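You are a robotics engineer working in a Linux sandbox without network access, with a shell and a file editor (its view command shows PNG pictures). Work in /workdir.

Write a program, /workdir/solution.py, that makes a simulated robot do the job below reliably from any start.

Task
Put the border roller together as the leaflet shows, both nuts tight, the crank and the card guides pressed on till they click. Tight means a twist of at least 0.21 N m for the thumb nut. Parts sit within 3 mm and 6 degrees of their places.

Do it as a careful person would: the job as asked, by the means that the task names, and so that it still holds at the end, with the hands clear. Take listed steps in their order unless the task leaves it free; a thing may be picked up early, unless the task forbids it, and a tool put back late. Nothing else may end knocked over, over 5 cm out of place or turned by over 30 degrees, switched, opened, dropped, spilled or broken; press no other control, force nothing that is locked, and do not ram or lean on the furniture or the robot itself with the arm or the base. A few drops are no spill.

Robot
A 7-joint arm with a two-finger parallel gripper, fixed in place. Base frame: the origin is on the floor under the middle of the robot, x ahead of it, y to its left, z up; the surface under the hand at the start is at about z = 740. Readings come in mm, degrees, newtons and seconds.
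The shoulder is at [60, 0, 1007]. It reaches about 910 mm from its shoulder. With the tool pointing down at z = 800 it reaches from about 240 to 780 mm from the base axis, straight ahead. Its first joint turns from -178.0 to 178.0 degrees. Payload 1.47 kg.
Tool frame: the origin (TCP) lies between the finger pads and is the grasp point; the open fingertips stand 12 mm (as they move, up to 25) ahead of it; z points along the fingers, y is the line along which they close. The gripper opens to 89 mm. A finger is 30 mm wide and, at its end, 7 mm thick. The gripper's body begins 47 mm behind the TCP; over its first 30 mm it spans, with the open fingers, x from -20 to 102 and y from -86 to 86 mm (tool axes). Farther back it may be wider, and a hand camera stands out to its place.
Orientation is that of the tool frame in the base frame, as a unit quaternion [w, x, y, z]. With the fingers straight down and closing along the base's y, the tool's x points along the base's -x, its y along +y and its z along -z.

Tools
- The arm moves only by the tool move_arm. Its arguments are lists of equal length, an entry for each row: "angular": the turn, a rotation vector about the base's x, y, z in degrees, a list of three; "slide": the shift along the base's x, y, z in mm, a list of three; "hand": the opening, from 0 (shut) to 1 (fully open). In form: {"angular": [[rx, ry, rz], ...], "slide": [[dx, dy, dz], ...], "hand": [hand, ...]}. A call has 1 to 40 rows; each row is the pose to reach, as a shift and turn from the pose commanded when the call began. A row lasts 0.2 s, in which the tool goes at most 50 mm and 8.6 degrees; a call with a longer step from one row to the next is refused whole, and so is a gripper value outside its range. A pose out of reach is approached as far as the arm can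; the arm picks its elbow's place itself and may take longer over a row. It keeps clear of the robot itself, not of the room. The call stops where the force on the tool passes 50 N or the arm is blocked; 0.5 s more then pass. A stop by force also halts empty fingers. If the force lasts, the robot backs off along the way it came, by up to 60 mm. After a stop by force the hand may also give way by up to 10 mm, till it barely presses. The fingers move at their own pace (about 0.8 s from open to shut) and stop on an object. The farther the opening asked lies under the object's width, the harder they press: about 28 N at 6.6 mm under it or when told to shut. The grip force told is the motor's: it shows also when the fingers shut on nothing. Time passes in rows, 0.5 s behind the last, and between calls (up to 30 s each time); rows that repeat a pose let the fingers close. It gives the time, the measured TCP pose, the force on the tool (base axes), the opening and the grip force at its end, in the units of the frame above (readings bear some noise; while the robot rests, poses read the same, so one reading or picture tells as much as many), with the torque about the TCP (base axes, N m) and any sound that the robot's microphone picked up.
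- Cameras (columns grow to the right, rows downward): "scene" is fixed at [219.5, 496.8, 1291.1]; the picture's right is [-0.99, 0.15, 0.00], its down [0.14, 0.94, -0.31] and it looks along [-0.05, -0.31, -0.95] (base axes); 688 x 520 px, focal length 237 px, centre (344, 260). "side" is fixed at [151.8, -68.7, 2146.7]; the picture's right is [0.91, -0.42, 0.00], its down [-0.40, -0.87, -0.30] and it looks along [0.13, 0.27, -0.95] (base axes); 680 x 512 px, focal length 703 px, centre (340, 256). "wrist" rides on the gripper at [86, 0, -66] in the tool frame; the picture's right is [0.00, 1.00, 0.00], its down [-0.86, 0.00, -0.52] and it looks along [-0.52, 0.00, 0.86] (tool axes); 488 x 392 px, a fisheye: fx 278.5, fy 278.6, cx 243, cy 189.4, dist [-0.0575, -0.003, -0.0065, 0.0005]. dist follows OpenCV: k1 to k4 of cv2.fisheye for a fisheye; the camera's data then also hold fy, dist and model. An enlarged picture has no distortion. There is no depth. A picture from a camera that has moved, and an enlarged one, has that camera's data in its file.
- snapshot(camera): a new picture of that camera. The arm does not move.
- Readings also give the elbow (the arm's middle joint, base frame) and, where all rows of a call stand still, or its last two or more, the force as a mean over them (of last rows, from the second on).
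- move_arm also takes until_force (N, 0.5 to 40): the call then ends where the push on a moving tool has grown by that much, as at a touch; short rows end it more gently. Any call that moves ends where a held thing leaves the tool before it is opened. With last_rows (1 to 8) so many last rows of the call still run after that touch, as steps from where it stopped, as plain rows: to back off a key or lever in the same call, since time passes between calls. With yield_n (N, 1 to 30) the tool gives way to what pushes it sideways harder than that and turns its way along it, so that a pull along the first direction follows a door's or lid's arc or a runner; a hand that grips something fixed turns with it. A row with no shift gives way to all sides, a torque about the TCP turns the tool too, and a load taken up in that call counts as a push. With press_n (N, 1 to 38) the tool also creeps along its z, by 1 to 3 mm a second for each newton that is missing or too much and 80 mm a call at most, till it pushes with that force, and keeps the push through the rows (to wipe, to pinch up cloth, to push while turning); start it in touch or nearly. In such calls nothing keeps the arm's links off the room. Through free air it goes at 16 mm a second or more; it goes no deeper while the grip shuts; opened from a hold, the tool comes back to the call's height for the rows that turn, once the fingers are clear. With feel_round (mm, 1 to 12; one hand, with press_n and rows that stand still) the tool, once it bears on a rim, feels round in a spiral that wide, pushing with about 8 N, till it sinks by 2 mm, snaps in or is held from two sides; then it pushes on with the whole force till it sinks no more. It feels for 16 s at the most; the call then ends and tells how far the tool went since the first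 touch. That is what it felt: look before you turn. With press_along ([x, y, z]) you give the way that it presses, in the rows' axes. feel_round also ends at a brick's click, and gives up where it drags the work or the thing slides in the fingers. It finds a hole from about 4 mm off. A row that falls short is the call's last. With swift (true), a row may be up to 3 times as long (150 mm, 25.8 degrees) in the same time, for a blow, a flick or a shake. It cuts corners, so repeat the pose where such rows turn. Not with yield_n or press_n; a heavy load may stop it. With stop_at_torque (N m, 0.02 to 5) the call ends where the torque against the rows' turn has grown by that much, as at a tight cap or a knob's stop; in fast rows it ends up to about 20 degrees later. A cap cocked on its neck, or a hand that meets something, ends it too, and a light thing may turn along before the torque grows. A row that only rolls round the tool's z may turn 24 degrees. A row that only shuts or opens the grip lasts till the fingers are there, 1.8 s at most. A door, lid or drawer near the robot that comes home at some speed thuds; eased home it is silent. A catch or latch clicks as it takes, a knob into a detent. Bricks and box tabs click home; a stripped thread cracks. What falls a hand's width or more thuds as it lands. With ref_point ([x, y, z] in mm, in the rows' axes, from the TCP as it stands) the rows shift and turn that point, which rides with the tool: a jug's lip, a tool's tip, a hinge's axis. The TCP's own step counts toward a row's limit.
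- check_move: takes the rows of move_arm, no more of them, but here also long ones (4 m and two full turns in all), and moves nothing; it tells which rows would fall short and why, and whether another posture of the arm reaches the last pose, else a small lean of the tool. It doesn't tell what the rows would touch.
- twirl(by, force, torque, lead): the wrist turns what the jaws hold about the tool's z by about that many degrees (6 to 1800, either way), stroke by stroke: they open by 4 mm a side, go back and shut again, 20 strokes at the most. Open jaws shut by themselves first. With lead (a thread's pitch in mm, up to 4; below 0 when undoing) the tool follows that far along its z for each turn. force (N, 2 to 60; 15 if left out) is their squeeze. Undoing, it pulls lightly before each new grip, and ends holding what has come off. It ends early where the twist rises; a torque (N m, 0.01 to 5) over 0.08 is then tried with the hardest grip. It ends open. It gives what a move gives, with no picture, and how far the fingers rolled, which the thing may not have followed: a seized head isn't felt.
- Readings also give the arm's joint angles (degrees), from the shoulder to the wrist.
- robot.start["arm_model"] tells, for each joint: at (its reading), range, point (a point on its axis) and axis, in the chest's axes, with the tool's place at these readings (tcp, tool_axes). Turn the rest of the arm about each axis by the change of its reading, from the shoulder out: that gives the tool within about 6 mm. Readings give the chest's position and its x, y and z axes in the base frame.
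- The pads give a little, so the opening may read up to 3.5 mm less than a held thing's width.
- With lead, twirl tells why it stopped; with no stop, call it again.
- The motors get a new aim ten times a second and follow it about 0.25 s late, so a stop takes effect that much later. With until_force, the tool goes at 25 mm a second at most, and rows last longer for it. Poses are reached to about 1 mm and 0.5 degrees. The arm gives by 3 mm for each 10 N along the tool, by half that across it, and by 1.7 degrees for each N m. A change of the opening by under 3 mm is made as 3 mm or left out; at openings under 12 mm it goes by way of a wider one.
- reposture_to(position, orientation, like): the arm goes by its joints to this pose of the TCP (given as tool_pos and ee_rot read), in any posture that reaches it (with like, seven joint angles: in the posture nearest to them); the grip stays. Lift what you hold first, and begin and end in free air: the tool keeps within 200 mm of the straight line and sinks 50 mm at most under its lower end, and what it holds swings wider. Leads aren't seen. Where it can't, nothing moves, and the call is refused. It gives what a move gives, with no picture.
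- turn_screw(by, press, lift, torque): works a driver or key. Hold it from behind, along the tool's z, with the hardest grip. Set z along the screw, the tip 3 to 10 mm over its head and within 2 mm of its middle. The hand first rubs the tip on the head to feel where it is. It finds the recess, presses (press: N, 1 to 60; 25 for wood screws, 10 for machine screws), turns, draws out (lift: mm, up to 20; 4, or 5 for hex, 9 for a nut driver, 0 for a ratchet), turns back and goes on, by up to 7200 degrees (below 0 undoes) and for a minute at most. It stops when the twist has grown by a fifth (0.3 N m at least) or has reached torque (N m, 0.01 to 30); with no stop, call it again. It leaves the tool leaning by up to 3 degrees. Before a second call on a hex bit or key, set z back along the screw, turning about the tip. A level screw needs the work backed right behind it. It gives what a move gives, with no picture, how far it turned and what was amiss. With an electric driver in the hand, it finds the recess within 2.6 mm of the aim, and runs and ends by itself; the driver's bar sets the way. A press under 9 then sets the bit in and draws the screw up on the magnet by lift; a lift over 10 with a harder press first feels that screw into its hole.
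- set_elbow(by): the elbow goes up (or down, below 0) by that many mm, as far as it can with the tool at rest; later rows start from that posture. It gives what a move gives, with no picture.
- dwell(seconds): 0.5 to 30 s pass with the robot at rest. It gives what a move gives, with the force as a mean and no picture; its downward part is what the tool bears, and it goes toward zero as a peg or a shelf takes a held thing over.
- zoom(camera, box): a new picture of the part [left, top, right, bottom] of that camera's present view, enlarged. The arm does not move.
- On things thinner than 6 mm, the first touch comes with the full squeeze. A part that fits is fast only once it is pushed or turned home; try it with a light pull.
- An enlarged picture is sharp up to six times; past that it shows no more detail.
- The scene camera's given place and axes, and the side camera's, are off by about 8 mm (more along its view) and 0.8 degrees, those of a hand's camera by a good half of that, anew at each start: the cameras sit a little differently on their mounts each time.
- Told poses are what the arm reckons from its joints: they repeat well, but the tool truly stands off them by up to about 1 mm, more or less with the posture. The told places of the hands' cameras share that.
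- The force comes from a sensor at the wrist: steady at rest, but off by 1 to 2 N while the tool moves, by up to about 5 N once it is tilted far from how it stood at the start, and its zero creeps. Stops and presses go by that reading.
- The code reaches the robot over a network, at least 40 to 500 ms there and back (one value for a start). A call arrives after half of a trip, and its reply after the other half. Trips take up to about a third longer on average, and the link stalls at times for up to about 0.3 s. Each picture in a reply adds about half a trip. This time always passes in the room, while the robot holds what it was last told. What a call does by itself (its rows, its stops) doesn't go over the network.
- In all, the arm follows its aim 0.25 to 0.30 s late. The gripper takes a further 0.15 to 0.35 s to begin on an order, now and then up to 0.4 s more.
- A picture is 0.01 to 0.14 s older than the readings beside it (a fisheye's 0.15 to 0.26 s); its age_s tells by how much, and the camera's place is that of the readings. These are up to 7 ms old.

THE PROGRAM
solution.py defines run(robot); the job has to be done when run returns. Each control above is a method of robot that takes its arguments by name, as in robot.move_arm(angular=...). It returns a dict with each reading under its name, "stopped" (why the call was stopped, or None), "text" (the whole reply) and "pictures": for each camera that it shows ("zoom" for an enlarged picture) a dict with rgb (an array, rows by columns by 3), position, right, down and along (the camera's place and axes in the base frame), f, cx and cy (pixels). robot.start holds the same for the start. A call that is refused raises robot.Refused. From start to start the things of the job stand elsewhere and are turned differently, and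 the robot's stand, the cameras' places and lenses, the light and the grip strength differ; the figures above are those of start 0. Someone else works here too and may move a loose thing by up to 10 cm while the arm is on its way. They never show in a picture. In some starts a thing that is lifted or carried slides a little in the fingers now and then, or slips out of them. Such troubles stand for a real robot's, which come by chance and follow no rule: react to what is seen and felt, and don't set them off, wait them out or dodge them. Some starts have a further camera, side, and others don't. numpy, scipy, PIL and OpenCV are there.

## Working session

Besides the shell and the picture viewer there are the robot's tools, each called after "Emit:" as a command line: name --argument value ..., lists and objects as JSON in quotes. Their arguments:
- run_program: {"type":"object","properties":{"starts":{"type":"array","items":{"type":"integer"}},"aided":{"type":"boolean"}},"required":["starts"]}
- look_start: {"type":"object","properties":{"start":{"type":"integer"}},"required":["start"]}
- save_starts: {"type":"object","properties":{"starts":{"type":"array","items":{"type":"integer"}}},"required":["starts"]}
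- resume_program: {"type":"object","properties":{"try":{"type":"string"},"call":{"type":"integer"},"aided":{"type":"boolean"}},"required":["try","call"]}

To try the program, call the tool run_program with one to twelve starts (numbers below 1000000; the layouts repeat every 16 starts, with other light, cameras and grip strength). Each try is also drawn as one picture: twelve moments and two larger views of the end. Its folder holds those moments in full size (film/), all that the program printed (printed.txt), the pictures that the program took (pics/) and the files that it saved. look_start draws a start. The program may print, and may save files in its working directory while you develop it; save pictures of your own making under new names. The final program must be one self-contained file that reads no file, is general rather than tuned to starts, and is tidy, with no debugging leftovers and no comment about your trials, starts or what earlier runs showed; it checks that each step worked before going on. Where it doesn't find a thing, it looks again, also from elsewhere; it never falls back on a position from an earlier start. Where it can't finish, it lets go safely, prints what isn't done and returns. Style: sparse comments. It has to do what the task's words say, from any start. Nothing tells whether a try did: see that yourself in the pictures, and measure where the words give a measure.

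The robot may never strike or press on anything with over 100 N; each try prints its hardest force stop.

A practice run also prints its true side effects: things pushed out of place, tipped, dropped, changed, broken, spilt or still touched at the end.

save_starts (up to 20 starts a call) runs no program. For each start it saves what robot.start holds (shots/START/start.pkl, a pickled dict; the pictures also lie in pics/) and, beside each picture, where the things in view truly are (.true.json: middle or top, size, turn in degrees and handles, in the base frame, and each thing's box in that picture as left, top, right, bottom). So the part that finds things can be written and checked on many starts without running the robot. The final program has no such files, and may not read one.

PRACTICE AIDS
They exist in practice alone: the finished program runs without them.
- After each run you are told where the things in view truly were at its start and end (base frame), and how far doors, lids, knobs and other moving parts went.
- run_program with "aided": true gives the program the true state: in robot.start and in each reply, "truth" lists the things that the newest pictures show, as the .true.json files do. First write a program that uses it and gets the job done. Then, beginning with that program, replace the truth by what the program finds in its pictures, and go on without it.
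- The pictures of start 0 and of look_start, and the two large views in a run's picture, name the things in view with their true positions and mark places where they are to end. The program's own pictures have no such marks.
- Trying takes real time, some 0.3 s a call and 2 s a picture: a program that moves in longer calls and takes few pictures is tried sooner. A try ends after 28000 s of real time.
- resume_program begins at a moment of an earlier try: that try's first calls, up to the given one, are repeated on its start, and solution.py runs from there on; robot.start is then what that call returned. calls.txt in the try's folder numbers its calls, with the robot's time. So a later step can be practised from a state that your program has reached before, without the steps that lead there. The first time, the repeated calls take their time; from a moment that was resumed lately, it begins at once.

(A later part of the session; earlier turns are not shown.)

```bash
cd /workdir/dev; cat p3_vis.py p4_find.py
```

```text
# ---------------------------------------------------------------- pictures

def contrast(change):
    """The strength of a change in tones; one of colour counts more than one of brightness."""
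    grey = change.mean(-1, keepdims=True)
    return np.sqrt(grey[..., 0] ** 2 + 3 * ((change - grey) ** 2).sum(-1))


class View:
    """A picture with its camera. `frame` is the camera's pose: x right, y down, z along."""

    def __init__(self, picture, tool=None, width=0.0):
        self.rgb = np.asarray(picture['rgb'])
        self.f = np.array([picture['f'], picture.get('fy', picture['f'])], float)
        self.c = np.array([picture['cx'], picture['cy']], float)
        self.dist = np.array(picture['dist'], float) if picture.get('model') == 'fisheye' else None
        if self.dist is None:
            self.c -= 0.5
        axes = np.column_stack([picture[k] for k in ('right', 'down', 'along')])
        self.frame = self.told = pose(picture['position'], Rotation.from_matrix(axes).as_matrix())
        self.tool, self.screens = tool, [] if tool is None else [(hand(width, False), tool)]
        self.size = np.array(self.rgb.shape[1::-1])
        self.tones = cv2.GaussianBlur(np.log(self.rgb.astype(np.float32) + 25), (0, 0), 0.9)
        self.grain = np.median(contrast(np.gradient(self.tones[::4], axis=1)) * np.exp(self.tones[::4].mean(2)))

    def mounted(self, mount):
        """The camera's pose, given its place in the tool and the turn of its axes from the told ones."""
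        R = self.tool[:3, :3]
        return pose(apply(self.tool, mount[:3]), rot(R @ mount[3:], 1) @ self.told[:3, :3])

    def pixels(self, points):
        """The pixels of points given in the camera's axes."""
        if self.dist is None:
            return points[..., :2] / np.maximum(points[..., 2:], 1e-3) * self.f + self.c
        r = np.maximum(np.hypot(points[..., 0], points[..., 1]), 1e-9)
        t = np.minimum(np.arctan2(r, points[..., 2]), 1.45)
        bent = t * np.polyval([*self.dist[::-1], 1], t * t)
        return points[..., :2] * (bent / r)[..., None] * self.f + self.c

    def project(self, points):
        return self.pixels(apply(inv(self.frame), points))

    def rays(self, pixels):
        q = (np.asarray(pixels, float) - self.c) / self.f
        if self.dist is None:
            return unit(np.concatenate([q, np.ones_like(q[..., :1])], -1)) @ self.frame[:3, :3].T
        bent = np.maximum(np.linalg.norm(q, axis=-1, keepdims=True), 1e-9)
        t = bent
        for _ in range(8):
            t = np.minimum(bent / np.polyval([*self.dist[::-1], 1], t * t), 1.45)
        return np.concatenate([q / bent * np.sin(t), np.cos(t)], -1) @ self.frame[:3, :3].T

    def onto(self, pixels, height):
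        d, eye = self.rays(pixels), self.frame[:3, 3]
        return eye + d * ((height - eye[2]) / np.minimum(d[..., 2:], -1e-3))

    def shows(self, pixels, margin=2):
        return ((pixels >= margin) & (pixels < self.size - 1 - margin)).all(-1)

    def sample(self, image, pixels):
        q = pixels.astype(np.float32)
        return cv2.remap(image, q[..., 0], q[..., 1], cv2.INTER_LINEAR, borderMode=cv2.BORDER_REPLICATE)

    def blocked(self, points, screens, slack=0.3):
        hidden = np.zeros(len(points), bool)
        for shape, T in [*self.screens, *screens]:
            K = inv(T)
            hidden |= shape.hides(apply(K, self.frame[:3, 3]), apply(K, points), slack)
        return hidden


class Edges:
    """A shape's edges in one view, each matched with the likeliest edge in the picture."""

    def __init__(self, view, shape, T, span, screens=()):
        M = inv(view.frame) @ T
        eye = inv(M)[:3, 3]
        self.view, self.scale = view, np.linalg.norm(shape.vertices - eye, axis=1).mean() / view.f[0]
        edges, t = shape.outline(eye, np.clip(4 * self.scale, 0.7, shape.radius / 8))
        a, b = (shape.vertices[shape.ends[edges, k]] for k in (0, 1))
        points = a + (b - a) * t[:, None]
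        px = view.pixels(apply(M, points))
        keep = view.shows(px, 4) & (apply(M, points)[:, 2] > 20)
        own = shape.drawn[edges]
        keep[keep] = ~np.where(own[keep], shape.hides(eye, points[keep] + 1.5 * shape.left[edges[keep]]),
                               shape.hides(eye, points[keep]))
        keep[keep] = ~view.blocked(apply(T, points[keep]), screens)
        self.edges, self.t, self.points, px = edges[keep], t[keep], points[keep], px[keep]
        self.count = len(px)
        if not self.count:
            return
        ahead = unit(view.pixels(apply(M, self.points + 0.1 * unit(b - a)[keep])) - px)
        self.normal = ahead[:, ::-1] * [1, -1]
        n = int(np.clip(span / self.scale, 3, 70)) + 1
        s = np.arange(-n, n + 1)
        line = px[:, None] + s[:, None] * self.normal[:, None]
        profile = sum(view.sample(view.tones, line + k * ahead[:, None]) for k in (-2, 0, 2)) / 3
        power = contrast(np.gradient(profile, axis=1))
        peak = (power[:, 1:-1] >= power[:, :-2]) & (power[:, 1:-1] > power[:, 2:])
        merit = peak * np.minimum(power[:, 1:-1], 0.12) ** 0.8 * np.exp(-1.2 * (s[1:-1] / n) ** 2)
        k, rows = merit.argmax(1) + 1, np.arange(len(px))
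        before, best, after = power[rows, k - 1], power[rows, k], power[rows, k + 1]
        shift = s[k] + np.clip(0.5 * (before - after) / np.minimum(before - 2 * best + after, -1e-9), -1, 1)
        self.target = px + shift[:, None] * self.normal
        noise = 2 * view.grain * np.exp(-profile[rows, k].mean(1))
        self.trust = np.clip((best - np.maximum(noise, 0.008)) / 0.025, 0, 1) * peak[rows, k - 1]

    def errors(self, T, frame=None):
        """How far (mm, across the line of sight) each edge stands off its match."""
        M = inv(self.view.frame if frame is None else frame) @ T
        return ((self.view.pixels(apply(M, self.points)) - self.target) * self.normal).sum(1) * self.scale


def fit(views, shape, T, loose, span=4.0, screens=(), axes=None):
    """Refine a pose on the pictures' edges; returns it with the share of its edges that were found in place.

    `loose` is how far it may be off along and about `axes` (those of the room at its middle if left out).
    """
    first = pose(apply(T, shape.middle)) if axes is None else axes
    A, K, loose, share = first, inv(first) @ T, np.array(loose, float), 0.0
    for span in np.geomspace(span, 0.6, int(3 * np.log(span / 0.6)) + 2):
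        found = [e for e in (Edges(v, shape, A @ K, span, screens) for v in views) if e.count]
        if sum(e.count for e in found) < 15:
            return T, 0.0
        trust = np.concatenate([e.trust for e in found])
        grain = np.concatenate([np.full(e.count, e.scale) for e in found])
        width = np.maximum(0.35 * span, 0.7 * grain)

        def errors(P):
            return np.concatenate([e.errors(P @ K) for e in found])

        r = errors(A)
        J = np.column_stack([(errors(A @ step(d)) - r) * 100 for d in np.eye(6) / 100])
        d, before = np.zeros(6), offset(first, A)
        for _ in range(6):
            w = trust / (1 + ((r + J @ d) / width) ** 2) ** 2 / (6 * width ** 2)
            d = -np.linalg.solve((J.T * w) @ J + np.diag(loose ** -2), (J.T * w) @ r + before / loose ** 2)
        A = A @ step(d)
        share = float(np.mean((np.abs(errors(A)) < np.maximum(0.4, 0.8 * grain)) & (trust > 0.1)))
    return A @ K, share


def search(views, shape, T, loose, span, screens=()):
    """Like fit, from several places round the pose until one suits well."""
    best = (T, 0.0)
    for shift in [0 * Z, *ring(span, 0, n=6)]:
        best = max(best, fit(views, shape, shifted(T, shift), loose, span, screens), key=lambda f: f[1])
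        if best[1] > 0.78:
            break
    return best


def stub_contrast(views, T):
    """How clearly a rod shows beyond a roller's journal at +x; 1 is the dividing line."""
    seen = []
    for view in views:
        across = unit(np.cross(T[:3, 0], T[:3, 3] - view.frame[:3, 3]))
        grid = apply(T, np.outer(np.linspace(68, 79, 12), X))[:, None] + np.outer(np.linspace(-5.5, 5.5, 23), across)
        pixels = view.project(grid)
        if view.shows(pixels).all() and view.blocked(grid.reshape(-1, 3), [(PLAIN.shape, T)]).mean() < 0.1:
            seen.append(np.abs(np.diff(np.median(view.sample(view.tones, pixels), axis=0), axis=0)).sum())
    return min(seen, default=1.0)


def stub_first(views, T):
    """The dotted roller's pose, turned so that its +x end is the one with the stub for the crank."""
    return max((T, T @ turn(Z, 180)), key=lambda T: stub_contrast(views, T))


def fit_part(views, kind, T, loose, span, screens=()):
    shape = PLAIN.shape if kind is DOTTED else kind.shape
    T, share = fit(views, shape, T, loose, span, screens)
    for moves in kind.lookalikes():
        others = [fit(views, shape, kind.tidy(T) @ move, loose, span, screens) for move in moves[1:]]
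        T, share = max([(T, share)] + others, key=lambda f: f[1])
    return stub_first(views, T) if kind is DOTTED else T, share


def colour_share(view, kind, T, screens, grey):
    """How much of a part's place shows its colour, in a light in which the mat looks `grey`."""
    points = apply(T, kind.coloured.skin)
    pixels = view.project(points)
    pixels = pixels[view.shows(pixels) & ~view.blocked(points, [*screens, (kind.shape, T)])]
    if len(pixels) < 8:
        return 0.0
    rgb = view.sample(cv2.GaussianBlur(view.rgb.astype(np.float32), (0, 0), 1.5), pixels[None])
    h, s, v = cv2.cvtColor(rgb * grey.mean() / grey, cv2.COLOR_RGB2HSV)[0].T
    hue = dict(red=0, yellow=48, teal=182, purple=290).get(kind.colour.split()[0])
    if hue is None:
        return float(np.mean(s * v < 0.22 * v + 8))
    return float(np.mean((np.abs(wrap(h - hue)) < (24 if hue < 90 else 42)) & (s > (0.25 if hue < 90 else 0.08))))


def calibrate(views, poses, mount, floor=None):
    """The hand camera's mounting and the base's pose, from views in which the base was fitted one by one."""
    found = [Edges(view, BASE.shape, T, 0.8) for view, T in zip(views, poses)]

    def errors(x):
        T = poses[0] @ step(x[6:])
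        edges = [e.errors(T, e.view.mounted(mount + x[:6])) * e.trust for e in found]
        level = [] if floor is None else np.tile([T[2, 3] - floor, 80 * T[2, 0], 80 * T[2, 1]], 200)
        return np.concatenate(edges + [x[:6] / [30, 30, 30, 3, 3, 3], level])

    x = least_squares(errors, np.zeros(12), loss='soft_l1', f_scale=0.3).x
    return mount + x[:6], poses[0] @ step(x[6:]), float(np.median(np.abs(errors(x))))
def disc(radius):
    return cv2.getStructuringElement(cv2.MORPH_ELLIPSE, (2 * radius + 1,) * 2)


def closed(mask, radius):
    return cv2.morphologyEx(mask.astype(np.uint8), cv2.MORPH_CLOSE, disc(radius))


def mat_grey(pixels):
    """The colour of the mat: the darkest grey that is widespread."""
    pixels = pixels[np.ptp(pixels, axis=1) < 0.36 * pixels.max(1)]
    level = np.log(pixels.mean(1))
    for middle in np.arange(3.4, 5.5, 0.04):
        if np.sum(np.abs(level - middle) < 0.15) > 0.2 * len(level):
            return np.median(pixels[np.abs(level - middle - 0.15) < 0.3], axis=0)
    return np.full(3, 100, np.float32)


def colour_masks(smooth, seen, grey):
    """Sort pixels by their colour against the mat's."""
    h, s, v = cv2.split(cv2.cvtColor(smooth / grey, cv2.COLOR_RGB2HSV))
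    lit = v > 0.22
    dy, dx = np.gradient(np.log(smooth.mean(2) + 25))
    (yy, xy), xx = np.gradient(dy), np.gradient(dx, axis=1)
    spots = np.clip((xx + yy) / 2 - np.hypot((xx - yy) / 2, xy) - 0.002, 0, 0.006) * ((s < 0.3) & (v > 0.4))
    spots = cv2.GaussianBlur(spots, (0, 0), 4)
    pits = cv2.GaussianBlur(v, (0, 0), 1.5)
    pits = (pits < 0.62 * cv2.morphologyEx(pits, cv2.MORPH_CLOSE, disc(7))).astype(np.uint8)
    plain = cv2.erode((((s < 0.25) | ~lit) & (v < 1.6)).astype(np.uint8), disc(8))
    _, _, stats, centres = cv2.connectedComponentsWithStats(pits)
    knobs = np.zeros_like(pits)
    for (_, _, w, d, area), (x, y) in zip(stats[1:], centres[1:].round().astype(int)):
        if area > 20 and max(w, d) < 15 and plain[y, x]:
            cv2.circle(knobs, (x, y), 16, 1, -1)
    yellow = lit & (h > 33.5) & (h < 70) & (s > np.where(smooth.max(2) > 235, 0.24, 0.42))
    white, black = (s < 0.17) & (v > 1.55), (v < 0.58) & ((s < 0.25) | ~lit)
    masks = {
        'seen': seen,
        'knob': knobs > 0,
        'purple': lit & (h > 258) & (h < 322) & (s > 0.22),
        'lilac': lit & (h > 255) & (h < 335) & (s > np.where(v > 1.2, 0.07, 0.16)),
        'red': lit & ((h < 15) | (h > 352)) & (s > 0.55),
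        'teal': lit & (h > 160) & (h < 210) & (s > 0.3),
        'aqua': lit & (h > 150) & (h < 215) & (s > np.where(v > 1.2, 0.12, 0.22)),
        'yellow': yellow,
        'brass': closed(yellow, 6),
        'wood': lit & (h > 12) & (h < 33.5) & (s > 0.35),
        'white': white,
        'chalk': white & (np.hypot(dx, dy) < 0.008),
        'black': black,
        'soot': closed(black, 4),
        'mat': (s < 0.17) & (v > 0.55) & (v < 1.38),
        'dotted': cv2.erode(spots, disc(3)) > max(4e-4, 3 * np.median(np.r_[spots[seen], 0]))}
    return {name: (mask & seen).astype(np.uint8) for name, mask in masks.items()}


class Chart:
    """A view redrawn on a level plane just over the floor, one pixel to the mm, and sorted by colour."""

    def __init__(self, view, floor, screens=()):
        self.view, self.floor, self.screens, self.height = view, floor, screens, floor + 10
        self.eye = view.frame[:3, 3]
        middle = view.onto(view.c, self.height)[:2]
        spread = view.onto(np.array(list(product((0, 0.5, 1), repeat=2))) * view.size, self.height)[:, :2]
        self.corner = np.maximum(spread.min(0), middle - 500).round()
        size = ((np.minimum(spread.max(0), middle + 500) - self.corner) // 4 * 4 + 4).astype(int)
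        grid = self.place(np.dstack(np.meshgrid(np.arange(size[0]), np.arange(size[1]))))
        pixels, coarse = view.project(grid), grid[2::4, 2::4]
        hidden = view.blocked(coarse.reshape(-1, 3), screens).reshape(coarse.shape[:2]).astype(np.uint8)
        self.seen = view.shows(pixels) & (cv2.dilate(hidden, disc(1)).repeat(4, 0).repeat(4, 1) == 0)
        grain = np.linalg.norm([*middle, self.height] - self.eye) / view.f[0]
        self.rgb = view.sample(cv2.GaussianBlur(view.rgb.astype(np.float32), (0, 0), 0.4 / grain), pixels)
        smooth = cv2.GaussianBlur(self.rgb, (0, 0), 1.0)
        self.grey = mat_grey(smooth[self.seen][::7] + 1)
        self.masks = colour_masks(smooth, self.seen, self.grey)

    def place(self, cells):
        return np.concatenate([cells + self.corner, np.full((*np.shape(cells)[:-1], 1), self.height)], -1)

    def cells(self, points):
        d = points - self.eye
        return self.eye[:2] + d[..., :2] * (self.height - self.eye[2]) / np.minimum(d[..., 2:], -1) - self.corner

    def shadow(self, shape, T, corner=(0, 0), size=None):
        """The pixels that a shape covers."""
        mask = np.zeros(self.seen.shape if size is None else (size, size), np.uint8)
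        for solid in shape.solids:
            outline = cv2.convexHull(((self.cells(apply(T, solid)) - corner) * 16).astype(np.int32))
            cv2.fillConvexPoly(mask, outline, 1, shift=4)
        return mask

    def room(self, colour, points):
        """How far a colour reaches round each of these points."""
        room = cv2.distanceTransform(np.pad(closed(self.masks[colour], 2), 1), cv2.DIST_L2, 3)
        cells = (self.cells(points).round().astype(int) + 1).clip(0, np.array(room.shape[::-1]) - 1)
        return room[cells[:, 1], cells[:, 0]]

    def erase(self, colours, shape, T):
        for colour in colours:
            self.masks[colour] &= 1 - cv2.dilate(self.shadow(shape, T), disc(1))

    def holds(self, thing):
        """Whether all of a thing's place is in view."""
        cells = self.cells(apply(thing.T, thing.kind.shape.vertices)).round().astype(int)
        return ((cells >= 0) & (cells < self.seen.shape[::-1])).all() and self.seen[cells[:, 1], cells[:, 0]].all()

    def guesses(self, kind, signed, blob):
        """Poses at rest whose outline suits a blob of colour, best first."""
        x, y, w, h = blob
        centre, half = np.array([x + w // 2, y + h // 2]), int(1.5 * kind.coloured.radius) + 10
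        margin = half + 8
        window = np.pad(signed, margin + 1)[y:y + h + 2 * margin, x:x + w + 2 * margin]
        found, stride = [], 6 if kind.coloured.radius > 40 else 12
        for rest, R in enumerate(kind.rests):
            round_from_above = kind.spin is not None and abs(R[2] @ kind.spin) > 0.9
            for yaw in range(0, 1 if round_from_above else 180 if len(kind.twins) > 1 and not rest else 360, stride):
                T = kind.lying(rot(Z, yaw) @ R, [*(centre + self.corner), self.floor])
                T = shifted(T, [*(centre - self.cells(apply(T, kind.coloured.middle))), 0])
                inside = self.shadow(kind.coloured, T, centre - half, 2 * half + 1)
                rim = cv2.dilate(inside, disc(5)) - cv2.dilate(inside, disc(1))
                stencil = (inside / inside.sum() - rim / rim.sum()).astype(np.float32) / 2
                _, score, _, at = cv2.minMaxLoc(cv2.matchTemplate(window, stencil, cv2.TM_CCORR))
                shift = np.add(at, (x, y)) - 9 - centre
                shift = shift * (self.eye[2] - apply(T, kind.coloured.middle)[2]) / (self.eye[2] - self.height)
                found.append((score, rest, yaw, shifted(T, [*shift, 0])))
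        found.sort(key=lambda g: -g[0] - 0.12 * (g[1] == 0))
        best = []
        for guess in found:
            if guess[0] > max(0.4, found[0][0] - 0.15) and all(
                    other[1] != guess[1] or abs(wrap(other[2] - guess[2])) > 40 for other in best):
                best.append(guess)
        return [(score, T) for score, _, _, T in best[:6]]

    def blobs(self, kind, mask):
        """Patches of colour, with their holes filled, that are of about this kind's size."""
        sizes = np.sort(kind.coloured.high - kind.coloured.low)
        least, mask = 0.35 * sizes[0] * sizes[2], closed(mask, 1)
        outlines = cv2.findContours(mask, cv2.RETR_EXTERNAL, cv2.CHAIN_APPROX_SIMPLE)[0]
        if kind is BASE:
            outlines = [cv2.convexHull(outline) for outline in outlines]
        for outline in outlines:
            if cv2.contourArea(outline) < 60 * least:
                cv2.drawContours(mask, [outline], 0, 1, -1)
        _, labels, stats, _ = cv2.connectedComponentsWithStats(cv2.morphologyEx(mask, cv2.MORPH_OPEN, disc(1)))
        return [labels == i for i in 1 + np.flatnonzero((stats[1:, 4] > least) & (stats[1:, 4] < 60 * least))]

    def find(self, kind, least=0.25):
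        """The things of a kind that lie in view."""
        things, blobs = [], []
        for colour in kind.colour.split():
            blobs += [(blob, blob) for blob in self.blobs(kind, self.masks[colour])
                      if all((blob & other).sum() < 0.88 * (blob | other).sum() for other, _ in blobs)]
        while blobs:
            (blob, whole), fits = blobs.pop(), []
            signed = np.where(blob, 1, np.where(whole, 0.3, np.where(self.seen, -1, -0.2))).astype(np.float32)
            around = (cv2.dilate(whole.astype(np.uint8), disc(14)) > 0) & ~whole
            lifts = [0] + [CRADLE] * (kind in (PLAIN, DOTTED)) + [-MAT] * int(self.masks['mat'][around].mean() < 0.5)
            for (score, T), lift in product(self.guesses(kind, signed, cv2.boundingRect(blob.astype(np.uint8))), lifts):
                ray = kind.middle(T) - self.eye
                T, share = fit([self.view], kind.shape, shifted(T, ray * lift / ray[2]), LYING, 5, self.screens)
                fits.append((share * score * (0.9 if kind.rest_of(T)[0] else 1), share, T))
            merit, share, T = max(fits, key=lambda f: f[0], default=(0, 0, None))
            if merit > 0.15 and kind.lookalikes():
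                T, better = fit_part([self.view], kind, T, LYING, 4, self.screens)
                merit *= better / share
            if merit > least:
                things.append(Thing(kind, T, merit))
                rest = blob & (cv2.dilate(self.shadow(kind.shape, T), disc(3)) == 0)
                if rest.sum() < 0.9 * blob.sum():
                    blobs += [(part, whole) for part in self.blobs(kind, rest.astype(np.uint8))]
        return things

    def find_leaflet(self, origin, toward):
        """The leaflet's pose, from its white foot on the mat."""
        contrast = np.pad((self.masks['white'].astype(np.float32) - self.masks['mat'])[1:-1, 1:-1], 1)
        stencil = np.full((14, 122), -1, np.float32)
        stencil[7:, 8:-8] = 1
        grid = np.dstack([*np.meshgrid(np.arange(-520.0, 520, 4), np.arange(300.0, 900, 4)), np.zeros((150, 260))])
        found = []
        for yaw in np.arange(-50, 51, 1.5) + toward - 90:
            T = pose([*origin[:2], self.floor], rot(Z, yaw))
            match = cv2.matchTemplate(self.view.sample(contrast, self.cells(apply(T, grid))), stencil, cv2.TM_CCORR)
            _, score, _, (i, j) = cv2.minMaxLoc(match)
            found.append((score / stencil.size, T @ pose(grid[j + 7, i + 61] - 2 * (X + Y))))
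        score, T = max(found, key=lambda f: f[0])
        return T if score > 0.5 else None
```

```bash
cd /workdir/dev; cat p5_arm.py p6_bench.py
```

```text
# ---------------------------------------------------------------- the arm

DOWN = np.diag([-1.0, 1.0, -1.0])
FULL_WIDTH = 88.7


def turns(axes, radians):
    """Rotation matrices about one axis for many angles."""
    K = np.cross(np.eye(3), axes)
    s, c = np.sin(radians)[:, None, None], np.cos(radians)[:, None, None]
    return np.eye(3) + s * K + (1 - c) * (K @ K)


class Kinematics:
    def __init__(self, start):
        model = start['arm_model']
        chest = pose(start['chest position'], np.array(start['chest axes'], float).T)
        self.at, self.range = np.array(model['at']), np.array(model['range'])
        self.points, self.axes = apply(chest, model['point']), unit(np.array(model['axis']) @ chest[:3, :3].T)
        self.tool = tool_pose(start)
        self.shoulder = self.points[0]

    def forward(self, q):
        """Tool poses, joint places and joint axes for rows of joint angles."""
        T = np.tile(np.eye(4), (len(q), 1, 1))
        points, axes = np.empty((2, len(q), 7, 3))
        for i in range(7):
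            points[:, i] = T[:, :3, :3] @ self.points[i] + T[:, :3, 3]
            axes[:, i] = T[:, :3, :3] @ self.axes[i]
            link = np.tile(np.eye(4), (len(q), 1, 1))
            link[:, :3, :3] = turns(self.axes[i], np.radians(q[:, i] - self.at[i]))
            link[:, :3, 3] = self.points[i] - link[:, :3, :3] @ self.points[i]
            T = T @ link
        return T @ self.tool, points, axes

    def solve(self, goals, like=None):
        """Elbow-up joint angles for tool poses, and whether each pose is reached."""
        goals = np.asarray(goals)
        if like is None:
            wrist = goals[:, :3, 3] - 200 * goals[:, :3, 2] - self.shoulder
            q = np.tile([0.0, 20, 0, 95, 0, 75, 0], (len(goals), 1))
            q[:, 0] = np.degrees(np.arctan2(wrist[:, 1], wrist[:, 0]))
            D = self.forward(q)[0][:, :3, :3].transpose(0, 2, 1) @ goals[:, :3, :3]
            q[:, 6] = np.degrees(np.arctan2(D[:, 1, 0] - D[:, 0, 1], D[:, 0, 0] + D[:, 1, 1]))
        else:
            q = np.tile(np.asarray(like, float), (len(goals), 1))
        low, high = self.range[:, 0] + 4, self.range[:, 1] - 4
        low[3] = 32
        for k in range(45):
            q = np.clip(q, low, high)
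            T, points, axes = self.forward(q)
            spin = Rotation.from_matrix(goals[:, :3, :3] @ T[:, :3, :3].transpose(0, 2, 1)).as_rotvec()
            error = np.c_[(goals[:, :3, 3] - T[:, :3, 3]) / 300, spin]
            J = np.concatenate([np.cross(axes, T[:, None, :3, 3] - points) / 300, axes], 2).transpose(0, 2, 1)
            for _ in range(2):
                inverse = J.transpose(0, 2, 1) @ np.linalg.inv(J @ J.transpose(0, 2, 1) + 2e-3 * np.eye(6))
                pull = np.zeros_like(q)
                pull[:, 2] = -0.4 * np.radians(q[:, 2]) * (k < 25)
                dq = pull + (inverse @ (error - (J @ pull[..., None])[..., 0])[..., None])[..., 0]
                J = J * ~(((q <= low) & (dq < 0)) | ((q >= high) & (dq > 0)))[:, None]
            q = q + np.degrees(dq) * np.minimum(1, 0.4 / np.abs(dq).max(1, keepdims=True).clip(1e-9))
        return np.clip(q, low, high), np.abs(error).max(1) < 0.003


def tool_pose(reading):
    w, x, y, z = reading['ee_rot']
    return pose(reading['tool_pos'], Rotation.from_quat([x, y, z, w]).as_matrix())


class Mishap(Exception):
    """Something went otherwise than planned; the step is taken up again from a fresh look."""


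class Stuck(Exception):
    """The job cannot go on."""


class Arm:
    def __init__(self, robot):
        self.robot, self.reading, self.kin = robot, robot.start, Kinematics(robot.start)
        self.opening, self.gripped, self.sounds = 1.0, None, []
        self.lens = View(robot.start['pictures']['wrist'])
        self.camera = inv(self.T) @ self.lens.told
        self.mount = np.r_[self.camera[:3, 3], 0, 0, 0]

    @property
    def T(self):
        return tool_pose(self.reading)

    @property
    def width(self):
        return self.reading['width']

    @property
    def force(self):
        return np.array(self.reading['contact_force'])

    @property
    def joints(self):
        return np.array(self.reading['joint angles'])

    def call(self, control, **arguments):
        self.reading = getattr(self.robot, control)(**arguments)
        self.sounds += str(self.reading.get('heard') or '').replace(',', ' ').split()
        if self.gripped and self.width < self.gripped - min(6, self.gripped / 2):
            self.gripped = None
            raise Mishap('the part slipped out of the fingers')
        return self.reading['stopped']

    def rows(self, poses, **options):
        T = self.T
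        return self.call('move_arm', slide=[(P[:3, 3] - T[:3, 3]).tolist() for P in poses],
                         angular=[rotvec(P[:3, :3] @ T[:3, :3].T).tolist() for P in poses],
                         hand=[self.opening] * len(poses), **options)

    def line(self, goal, pace=30.0, **options):
        """Straight to a pose at `pace` mm a row; returns why it stopped short, if it did."""
        far, turned = apart(self.T, goal)
        n = int(np.clip(np.ceil(max(far / pace, turned / 7)), 1, 38))
        return self.rows([between(self.T, goal, min(i / n, 1)) for i in range(1, n + (1 if options else 3))], **options)

    def go(self, goal, pace=30.0):
        for _ in range(2):
            stopped = self.line(goal, pace)
            if stopped:
                raise Mishap(f'the arm was stopped ({stopped})')
            if reach(self.T, goal) < 5:
                return
        raise Mishap('the arm does not get there')

    def settle(self, goal):
        """As near to a pose as the motors' steps of 1 mm and half a degree allow."""
        for _ in range(3):
            T = self.T
            shift, turned = goal[:3, 3] - T[:3, 3], rotvec(goal[:3, :3] @ T[:3, :3].T)
            if np.abs(shift).max() < 0.58 and np.abs(turned).max() < 0.33:
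                break
            self.go(pose(T[:3, 3] + shift.round(), rot((2 * turned).round() / 2, 1) @ T[:3, :3]))

    def feel(self, shift, force, pace=5.0):
        """Shift the tool until something is touched; returns whether it was."""
        return bool(self.line(shifted(self.T, shift), pace, until_force=force))

    def rise(self, by):
        if by > 1:
            self.line(shifted(self.T, by * Z), 15)

    def jaws(self, width):
        before, self.gripped, self.opening = self.opening, None, min(1.0, width / FULL_WIDTH)
        if self.opening != before:
            self.rows([self.T] * 2)

    def grip(self, width):
        """Shut the fingers; returns whether they hold something of that width."""
        self.jaws(0)
        if -4.5 < self.width - width < 1.5:
            self.gripped = self.width
        return self.gripped is not None

    def swing_to(self, goal, q):
        """By the joints, in short stretches so that the path is the one that was checked."""
        start = self.joints
        n = int(np.ceil(max(abs(q[0] - start[0]) / 45, np.abs(q - start).max() / 100, 1)))
        for i in range(1, n + 1):
            like = start + (q - start) * i / n
            P = goal if i == n else self.kin.forward(like[None])[0][0]
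            x, y, z, w = Rotation.from_matrix(P[:3, :3]).as_quat()
            try:
                stopped = self.call('reposture_to', position=P[:3, 3].tolist(), orientation=[w, x, y, z], like=like.tolist())
            except self.robot.Refused:
                path = start + (q - start) * np.linspace(i - 1, i, 21)[1:, None] / n
                stopped = self.rows(list(self.kin.forward(path)[0]))
            if stopped:
                raise Mishap(f'the arm was stopped on its way ({stopped})')

    def aim(self, point, distance, yaw, elevation):
        """The tool pose from which the hand camera looks at a point."""
        R = rot(Z, yaw) @ rot(Y, elevation - 90 + angle(self.camera[:3, 2], Z)) @ DOWN
        return pose(point - R @ (self.mount[:3] + distance * self.camera[:3, 2]), R)

    def view(self, box=None):
        if box is None:
            picture = self.robot.snapshot(camera='wrist')['pictures']['wrist']
        else:
            picture = self.robot.zoom(camera='wrist', box=[round(float(v)) for v in box])['pictures']['zoom']
        view = View(picture, self.T, self.width)
        view.frame = view.mounted(self.mount)
        return view

    def view_of(self, points, margin):
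        """An enlarged picture of those points that the hand does not hide."""
        local = apply(inv(self.T @ pose(self.mount[:3], self.camera[:3, :3])), points)
        pixels = self.lens.pixels(local).clip(0, self.lens.size * [1, 0.8])
        half = np.ptp(pixels, axis=0).max() / 2 + margin * self.lens.f[0] / np.linalg.norm(local, axis=1).mean()
        half = round(np.clip(half, 42, 135))
        middle = np.clip((pixels.min(0) + pixels.max(0)) / 2, half, self.lens.size - half).round()
        return self.view([*(middle - half), *(middle + half)])
# ---------------------------------------------------------------- the bench: what lies where, and free ways

class Bench:
    def __init__(self, robot):
        self.arm = Arm(robot)
        self.floor, self.base, self.leaflet = 740 + MAT, None, None
        self.things, self.clutter, self.mounted, self.charts = [], [], [], []
        self.held, self.held_width, self.held_rest = None, 0.0, 0
        self.doubts, self.barred, self.searches, self.balked = [], [], 0, False

    def fixed(self):
        items = [(kind.shape, self.base @ T) for kind, T in self.mounted]
        return items + [(shape, T) for shape, T in ((BASE.shape, self.base), (LEAFLET, self.leaflet)) if T is not None]

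    def in_hand(self):
        return [(self.held.kind.shape, self.arm.T @ self.held.T)] if self.held else []

    def obstacles(self, but=None, clutter=True):
        things = [(thing.kind.shape, thing.T) for thing in self.things if thing is not but and thing.sure]
        return things + self.fixed() + self.clutter * clutter

    def clear(self, T, width, margin, obstacles, load=None, floor=None):
        """Whether the hand, and what it holds, keeps a margin from the floor and the obstacles."""
        points = apply(T, hand(width).skin)
        if points[:, 2].min() < (self.floor + margin if floor is None else floor):
            return False
        if load is not None:
            points = np.vstack([points, apply(T @ load.T, load.kind.shape.skin)])
        return not touching(points, obstacles, margin)

    def postures(self, poses):
        """Joint angles for tool poses, and how awkward each is (infinite if out of the question)."""
        kin = self.arm.kin
        q, reached = kin.solve(poses)
        room = np.minimum(q - kin.range[:, 0], kin.range[:, 1] - q).min(1)
        cost = np.abs(q[:, 2]) / 20 + np.maximum(0, 30 - room) / 6 + np.maximum(0, -15 - q[:, 1]) / 6
        cost += np.maximum(0, 50 - q[:, 3]) / 6
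        for i, joints in enumerate(kin.forward(q)[1]):
            links = np.vstack([np.linspace(joints[3], joints[5], 8), np.linspace(joints[5], apply(poses[i], -200 * Z), 3)])
            if not reached[i] or room[i] < 7 or links[:, 2].min() < self.floor + 90 or not self.roomy(links):
                cost[i] = np.inf
        return q, cost

    def easiest(self, poses, lifts, allowed, extra=0.0):
        """Of tool poses, the one of least cost that is reachable and allowed at all these heights over it."""
        if not len(poses):
            return None, np.inf
        lifted = [[shifted(T, lift * Z) for lift in lifts] for T in poses]
        cost = self.postures([T for row in lifted for T in (row[0], row[-1])])[1].reshape(-1, 2).max(1) + extra
        for i in np.argsort(cost):
            if np.isfinite(cost[i]) and all(allowed(T) for T in lifted[i]):
                return poses[i], cost[i]
        return None, np.inf

    def roomy(self, links):
        if self.leaflet is None:
            return True
        local = apply(inv(self.leaflet), links)
        return np.abs(local[:, 0]).max() < 500 and not LEAFLET.touches(local, 65)

    def travel(self, goal, opening=None):
        """To a tool pose by a way that is clear of all that is known."""
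        arm, obstacles = self.arm, self.obstacles()
        if opening is not None:
            arm.jaws(opening)
        width, start = arm.width, arm.T

        def free(path, margin):
            return all(self.clear(P, width, margin, obstacles, self.held) for P in path)

        def straight(A, B):
            far, turned = apart(A, B)
            n = int(max(far / 12, turned / 4)) + 1
            return free([between(A, B, i / n) for i in range(1, n)], 2)

        def via(T, height, radius):
            out = (T[:3, 3] - arm.kin.shoulder) * [1, 1, 0]
            inward = np.clip(np.linalg.norm(out), 300, radius) - np.linalg.norm(out)
            return shifted(T, unit(out) * inward + Z * max(0, self.floor + height - T[2, 3]))

        q, cost = self.postures([goal])
        if not np.isfinite(cost[0]):
            raise Mishap('a pose is out of reach')
        if np.abs(q[0] - arm.joints).max() < 25 and straight(start, goal):
            return arm.go(goal)
        for height, radius in ((0, 900), (110, 700), (160, 680), (160, 560), (220, 500), (300, 440)):
            A, B = (via(T, height, radius) if height else T for T in (start, goal))
            ((qa,), reached), ((qb,), cost) = arm.kin.solve([A], arm.joints), self.postures([B])
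            if not (np.isfinite(cost[0]) and (reached[0] or not height) and straight(start, A) and straight(B, goal)):
                continue
            n = int(np.abs((qb - qa) * [3, 3, 2, 2, 1, 1, 1]).max() / 8) + 2
            if free(arm.kin.forward(np.linspace(qa, qb, n))[0], 15):
                if reach(A, start) > 1:
                    arm.go(A)
                arm.swing_to(B, qb)
                return arm.go(goal)
        raise Mishap('there is no free way')

    def vantage(self, point, distance, yaw, elevation):
        """The reachable pose nearest to the one asked for from which the camera looks at a point."""
        options = list(product((0, 30, -30, 60, -60, 100, -100, 140, -140, 180), (0, 15, -15, 30, -30), (0, 80)))
        options = [o for o in options if 35 <= elevation + o[1] <= 110]
        obstacles = self.obstacles()
        poses = [self.arm.aim(point, distance + d, yaw + y, elevation + e) for y, e, d in options]
        T, _ = self.easiest(poses, (0,), lambda T: self.clear(T, FULL_WIDTH, 18, obstacles, self.held),
                            [abs(y) / 30 + abs(e) / 10 + d / 25 for y, e, d in options])
        if T is None:
            raise Mishap('a place cannot be looked at')
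        return T

    def bearing(self, point):
        return heading(point - self.arm.kin.shoulder)

    def overlook(self, point, distance=400):
        self.travel(self.vantage(point, distance, self.bearing(point) + 180, 95))

    def find_base(self):
        """Look down on the bench, first where the fixed camera shows purple, until the base is seen."""
        arm = self.arm
        scene = View(arm.robot.start['pictures']['scene'])
        h, s, v = cv2.split(cv2.cvtColor(cv2.GaussianBlur(scene.rgb, (0, 0), 1).astype(np.float32), cv2.COLOR_RGB2HSV))
        purple = np.argwhere((h > 258) & (h < 330) & (s > 0.25) & (v > 25))[:, ::-1]
        first = self.bearing(np.median(scene.onto(purple, self.floor), axis=0) if len(purple) > 50 else arm.T[:3, 3])
        for aside, out in ((0, 490), (0, 580), (25, 530), (-25, 530), (55, 490), (-55, 490)):
            point = np.r_[arm.kin.shoulder[:2], self.floor] + rot(Z, first + aside) @ [out, 0, 0]
            self.overlook(point)
            chart = Chart(arm.view(), self.floor)
            bases = [base for base in chart.find(BASE) if base.merit > 0.35]
            self.leaflet = chart.find_leaflet(arm.kin.shoulder, first + aside)
            if bases and self.leaflet is not None:
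                T = max(bases, key=lambda base: base.merit).T
                x, y, _ = apply(inv(self.leaflet), T[:3, 3])
                if abs(x) < 350 and -420 < y < -50:
                    self.base = T
                    return chart.view
        raise Mishap('the base is not to be seen')

    def calibrate(self, attempt):
        """Find the base, then measure it and the camera's mounting from all round."""
        arm, views, first = self.arm, [], self.find_base()
        for yaw, elevation in ((180, 90), (110, 52), (40, 70), (250, 52), (320, 75), (200, 60)):
            middle = apply(self.base, 35 * Z)
            self.travel(self.vantage(middle, 270, self.bearing(middle) + yaw + 15 * attempt, elevation))
            views.append(arm.view_of(apply(self.base, BASE.shape.vertices), 12))
        fits = [search([view], BASE.shape, self.base, (10, 10, 6, 1, 1, 3), 12) for view in views]
        good = [(view, T) for view, (T, share) in zip(views, fits) if share > 0.55]
        if len(good) < 4:
            raise Mishap('the base was not seen well')
        mount, T, error = calibrate(*zip(*good), arm.mount)
        log('cal', [round(f[1], 2) for f in fits], mount, T[:3, 3], error)
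        if error > 0.45:
            raise Mishap('the views of the base do not agree')
        self.base = T
        floor = self.touch_deck() - DECK
        mount, T, error = calibrate(*zip(*good), mount, floor)
        if error > 0.45:
            raise Mishap('the views of the base do not agree')
        for view in (first, *views):
            view.frame = view.mounted(mount)
        leaflet = Chart(first, floor).find_leaflet(arm.kin.shoulder, heading(self.leaflet[:, 1]))
        self.leaflet = self.leaflet if leaflet is None else leaflet
        T = max((fit(views, BASE.shape, T @ turn(Z, yaw), (1, 1, 1, 0.2, 0.2, 0.5), 1.5) for yaw in (0, 180)),
                key=lambda f: f[1])[0]
        arm.mount, self.floor, self.base = mount, floor, pose([*T[:2, 3], floor], rot(Z, heading(T[:, 0])))

    def touch_deck(self):
        """The height of the base's top, felt with the shut fingers."""
        arm, frame = self.arm, pose(self.base[:3, 3], rot(Z, heading(self.base[:, 0])))
        poses = [frame @ grip_pose((0, i * 62, DECK + 8), j * X, -Z, 0, 0) for i in SIDES for j in SIDES]
        above, _ = self.easiest(poses, (0, 60, 110), lambda T: self.clear(T, 0, 4, self.obstacles()))
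        if above is None:
            raise Mishap('the base is out of reach')
        self.travel(shifted(above, 110 * Z))
        arm.jaws(0)
        arm.go(shifted(above, 25 * Z))
        if not arm.feel(-50 * Z, 2, 1.5):
            raise Mishap('the base was not felt')
        height = arm.T[2, 3] - finger_reach(0)
        arm.rise(110)
        arm.jaws(FULL_WIDTH)
        return height

    def check_base(self, span=3.0):
        """Measure the base from where the arm stands; returns whether it is about where it was."""
        view = self.arm.view_of(apply(self.base, BASE.shape.vertices), 5)
        screens = [(kind.shape, self.base @ T) for kind, T in self.mounted] + self.in_hand()
        T, share = fit([view], BASE.shape, self.base, (span, span, 0.1, 0.03, 0.03, span / 3), span, screens)
        log('base', round(share, 2), offset(self.base, T))
        note(BASE, [view], T, 'base')
        if share > 0.45:
            self.base = pose([*T[:2, 3], self.floor], rot(Z, heading(T[:, 0])))
        return share > 0.45

    def refind_base(self):
        """Look down on the base, and for it if it was moved."""
        for aside in (0, 60, -60):
            self.travel(self.vantage(apply(self.base, 20 * Z), 370, self.bearing(self.base[:3, 3]) + 180 + aside, 85))
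            if self.check_base(5):
                return
            was = self.base
            for base in Chart(self.arm.view(), self.floor, self.in_hand()).find(BASE):
                T = min((base.T @ turn(Z, yaw) for yaw in (0, 180)), key=lambda T: apart(T, was)[1])
                self.base = pose([*T[:2, 3], self.floor], rot(Z, heading(T[:, 0])))
                if self.check_base(10) and self.check_base():
                    return
            self.base = was
        raise Mishap('the base is not to be seen')

    def survey(self, attempt=0):
        """Look over the whole bench and list the loose parts."""
        arm, found, self.charts = self.arm, [], []
        arm.jaws(FULL_WIDTH)
        rounds = ([(-270, -250), (-270, -40), (0, -90), (270, -40), (270, -250), (0, -290)],
                  [(440, -280), (420, 0), (140, -60), (140, -260), (-140, -260), (-140, -60), (-420, 0), (-440, -280)])
        for place in rounds[attempt % 2]:
            self.overlook(apply(self.leaflet, [*place, 0]), 380 - 25 * (attempt % 3))
            self.charts.append(Chart(arm.view([118, 50, 368, 300]), self.floor, self.fixed()))
        self.things, self.clutter = [], []
        for chart in self.charts:
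            found += self.detect(chart)
            self.note_clutter(chart)
        self.take_stock(found)

    def shows_colour(self, view, kind, T):
        return colour_share(view, kind, T, self.fixed(), np.median([chart.grey for chart in self.charts], axis=0))

    def wanted(self, kind):
        return KIT[kind] - sum(mounted is kind for mounted, _ in self.mounted)

    def detect(self, chart, kinds=KIT):
        return [thing for kind in kinds if self.wanted(kind) for thing in chart.find(kind)]

    def take_stock(self, found):
        """Add the best of overlapping finds to the list of things."""
        for thing in sorted(found, key=lambda thing: -thing.merit * thing.kind.shape.radius ** 0.3):
            others = [(other.kind.shape, other.T) for other in self.things]
            core = (thing.middle + 3 * apply(thing.T, thing.kind.shape.skin)) / 4
            if not touching(core, others, 0) and self.within_reach(thing.middle):
                thing.sure = sum(other.kind is thing.kind for other in self.things) < self.wanted(thing.kind)
                self.things.append(thing)

    def within_reach(self, point):
        return 170 < np.linalg.norm((point - self.arm.kin.shoulder)[:2]) < 950

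    def note_clutter(self, chart):
        """Wooden things, the roller cradle among them, are obstacles."""
        wood = closed(cv2.morphologyEx(chart.masks['wood'], cv2.MORPH_OPEN, disc(2)), 8)
        for contour in cv2.findContours(wood, cv2.RETR_EXTERNAL, cv2.CHAIN_APPROX_SIMPLE)[0]:
            frame = cv2.minAreaRect(contour)
            if 20 < min(frame[1]) and max(frame[1]) < 170 and cv2.contourArea(contour) > 900:
                corners = chart.place(cv2.approxPolyDP(cv2.convexHull(contour), 1, True)[:, 0])
                height = 28 if min(frame[1]) > 60 else 13
                self.clutter.append((Shape([np.vstack([corners - 10 * Z, corners + (height - 10) * Z])]), np.eye(4)))


def touching(points, obstacles, margin):
    for shape, T in obstacles:
        near = points[((points - apply(T, shape.middle)) ** 2).sum(1) < (shape.radius + margin) ** 2]
        if len(near) and shape.touches(apply(inv(T), near), margin):
            return True
    return False
```

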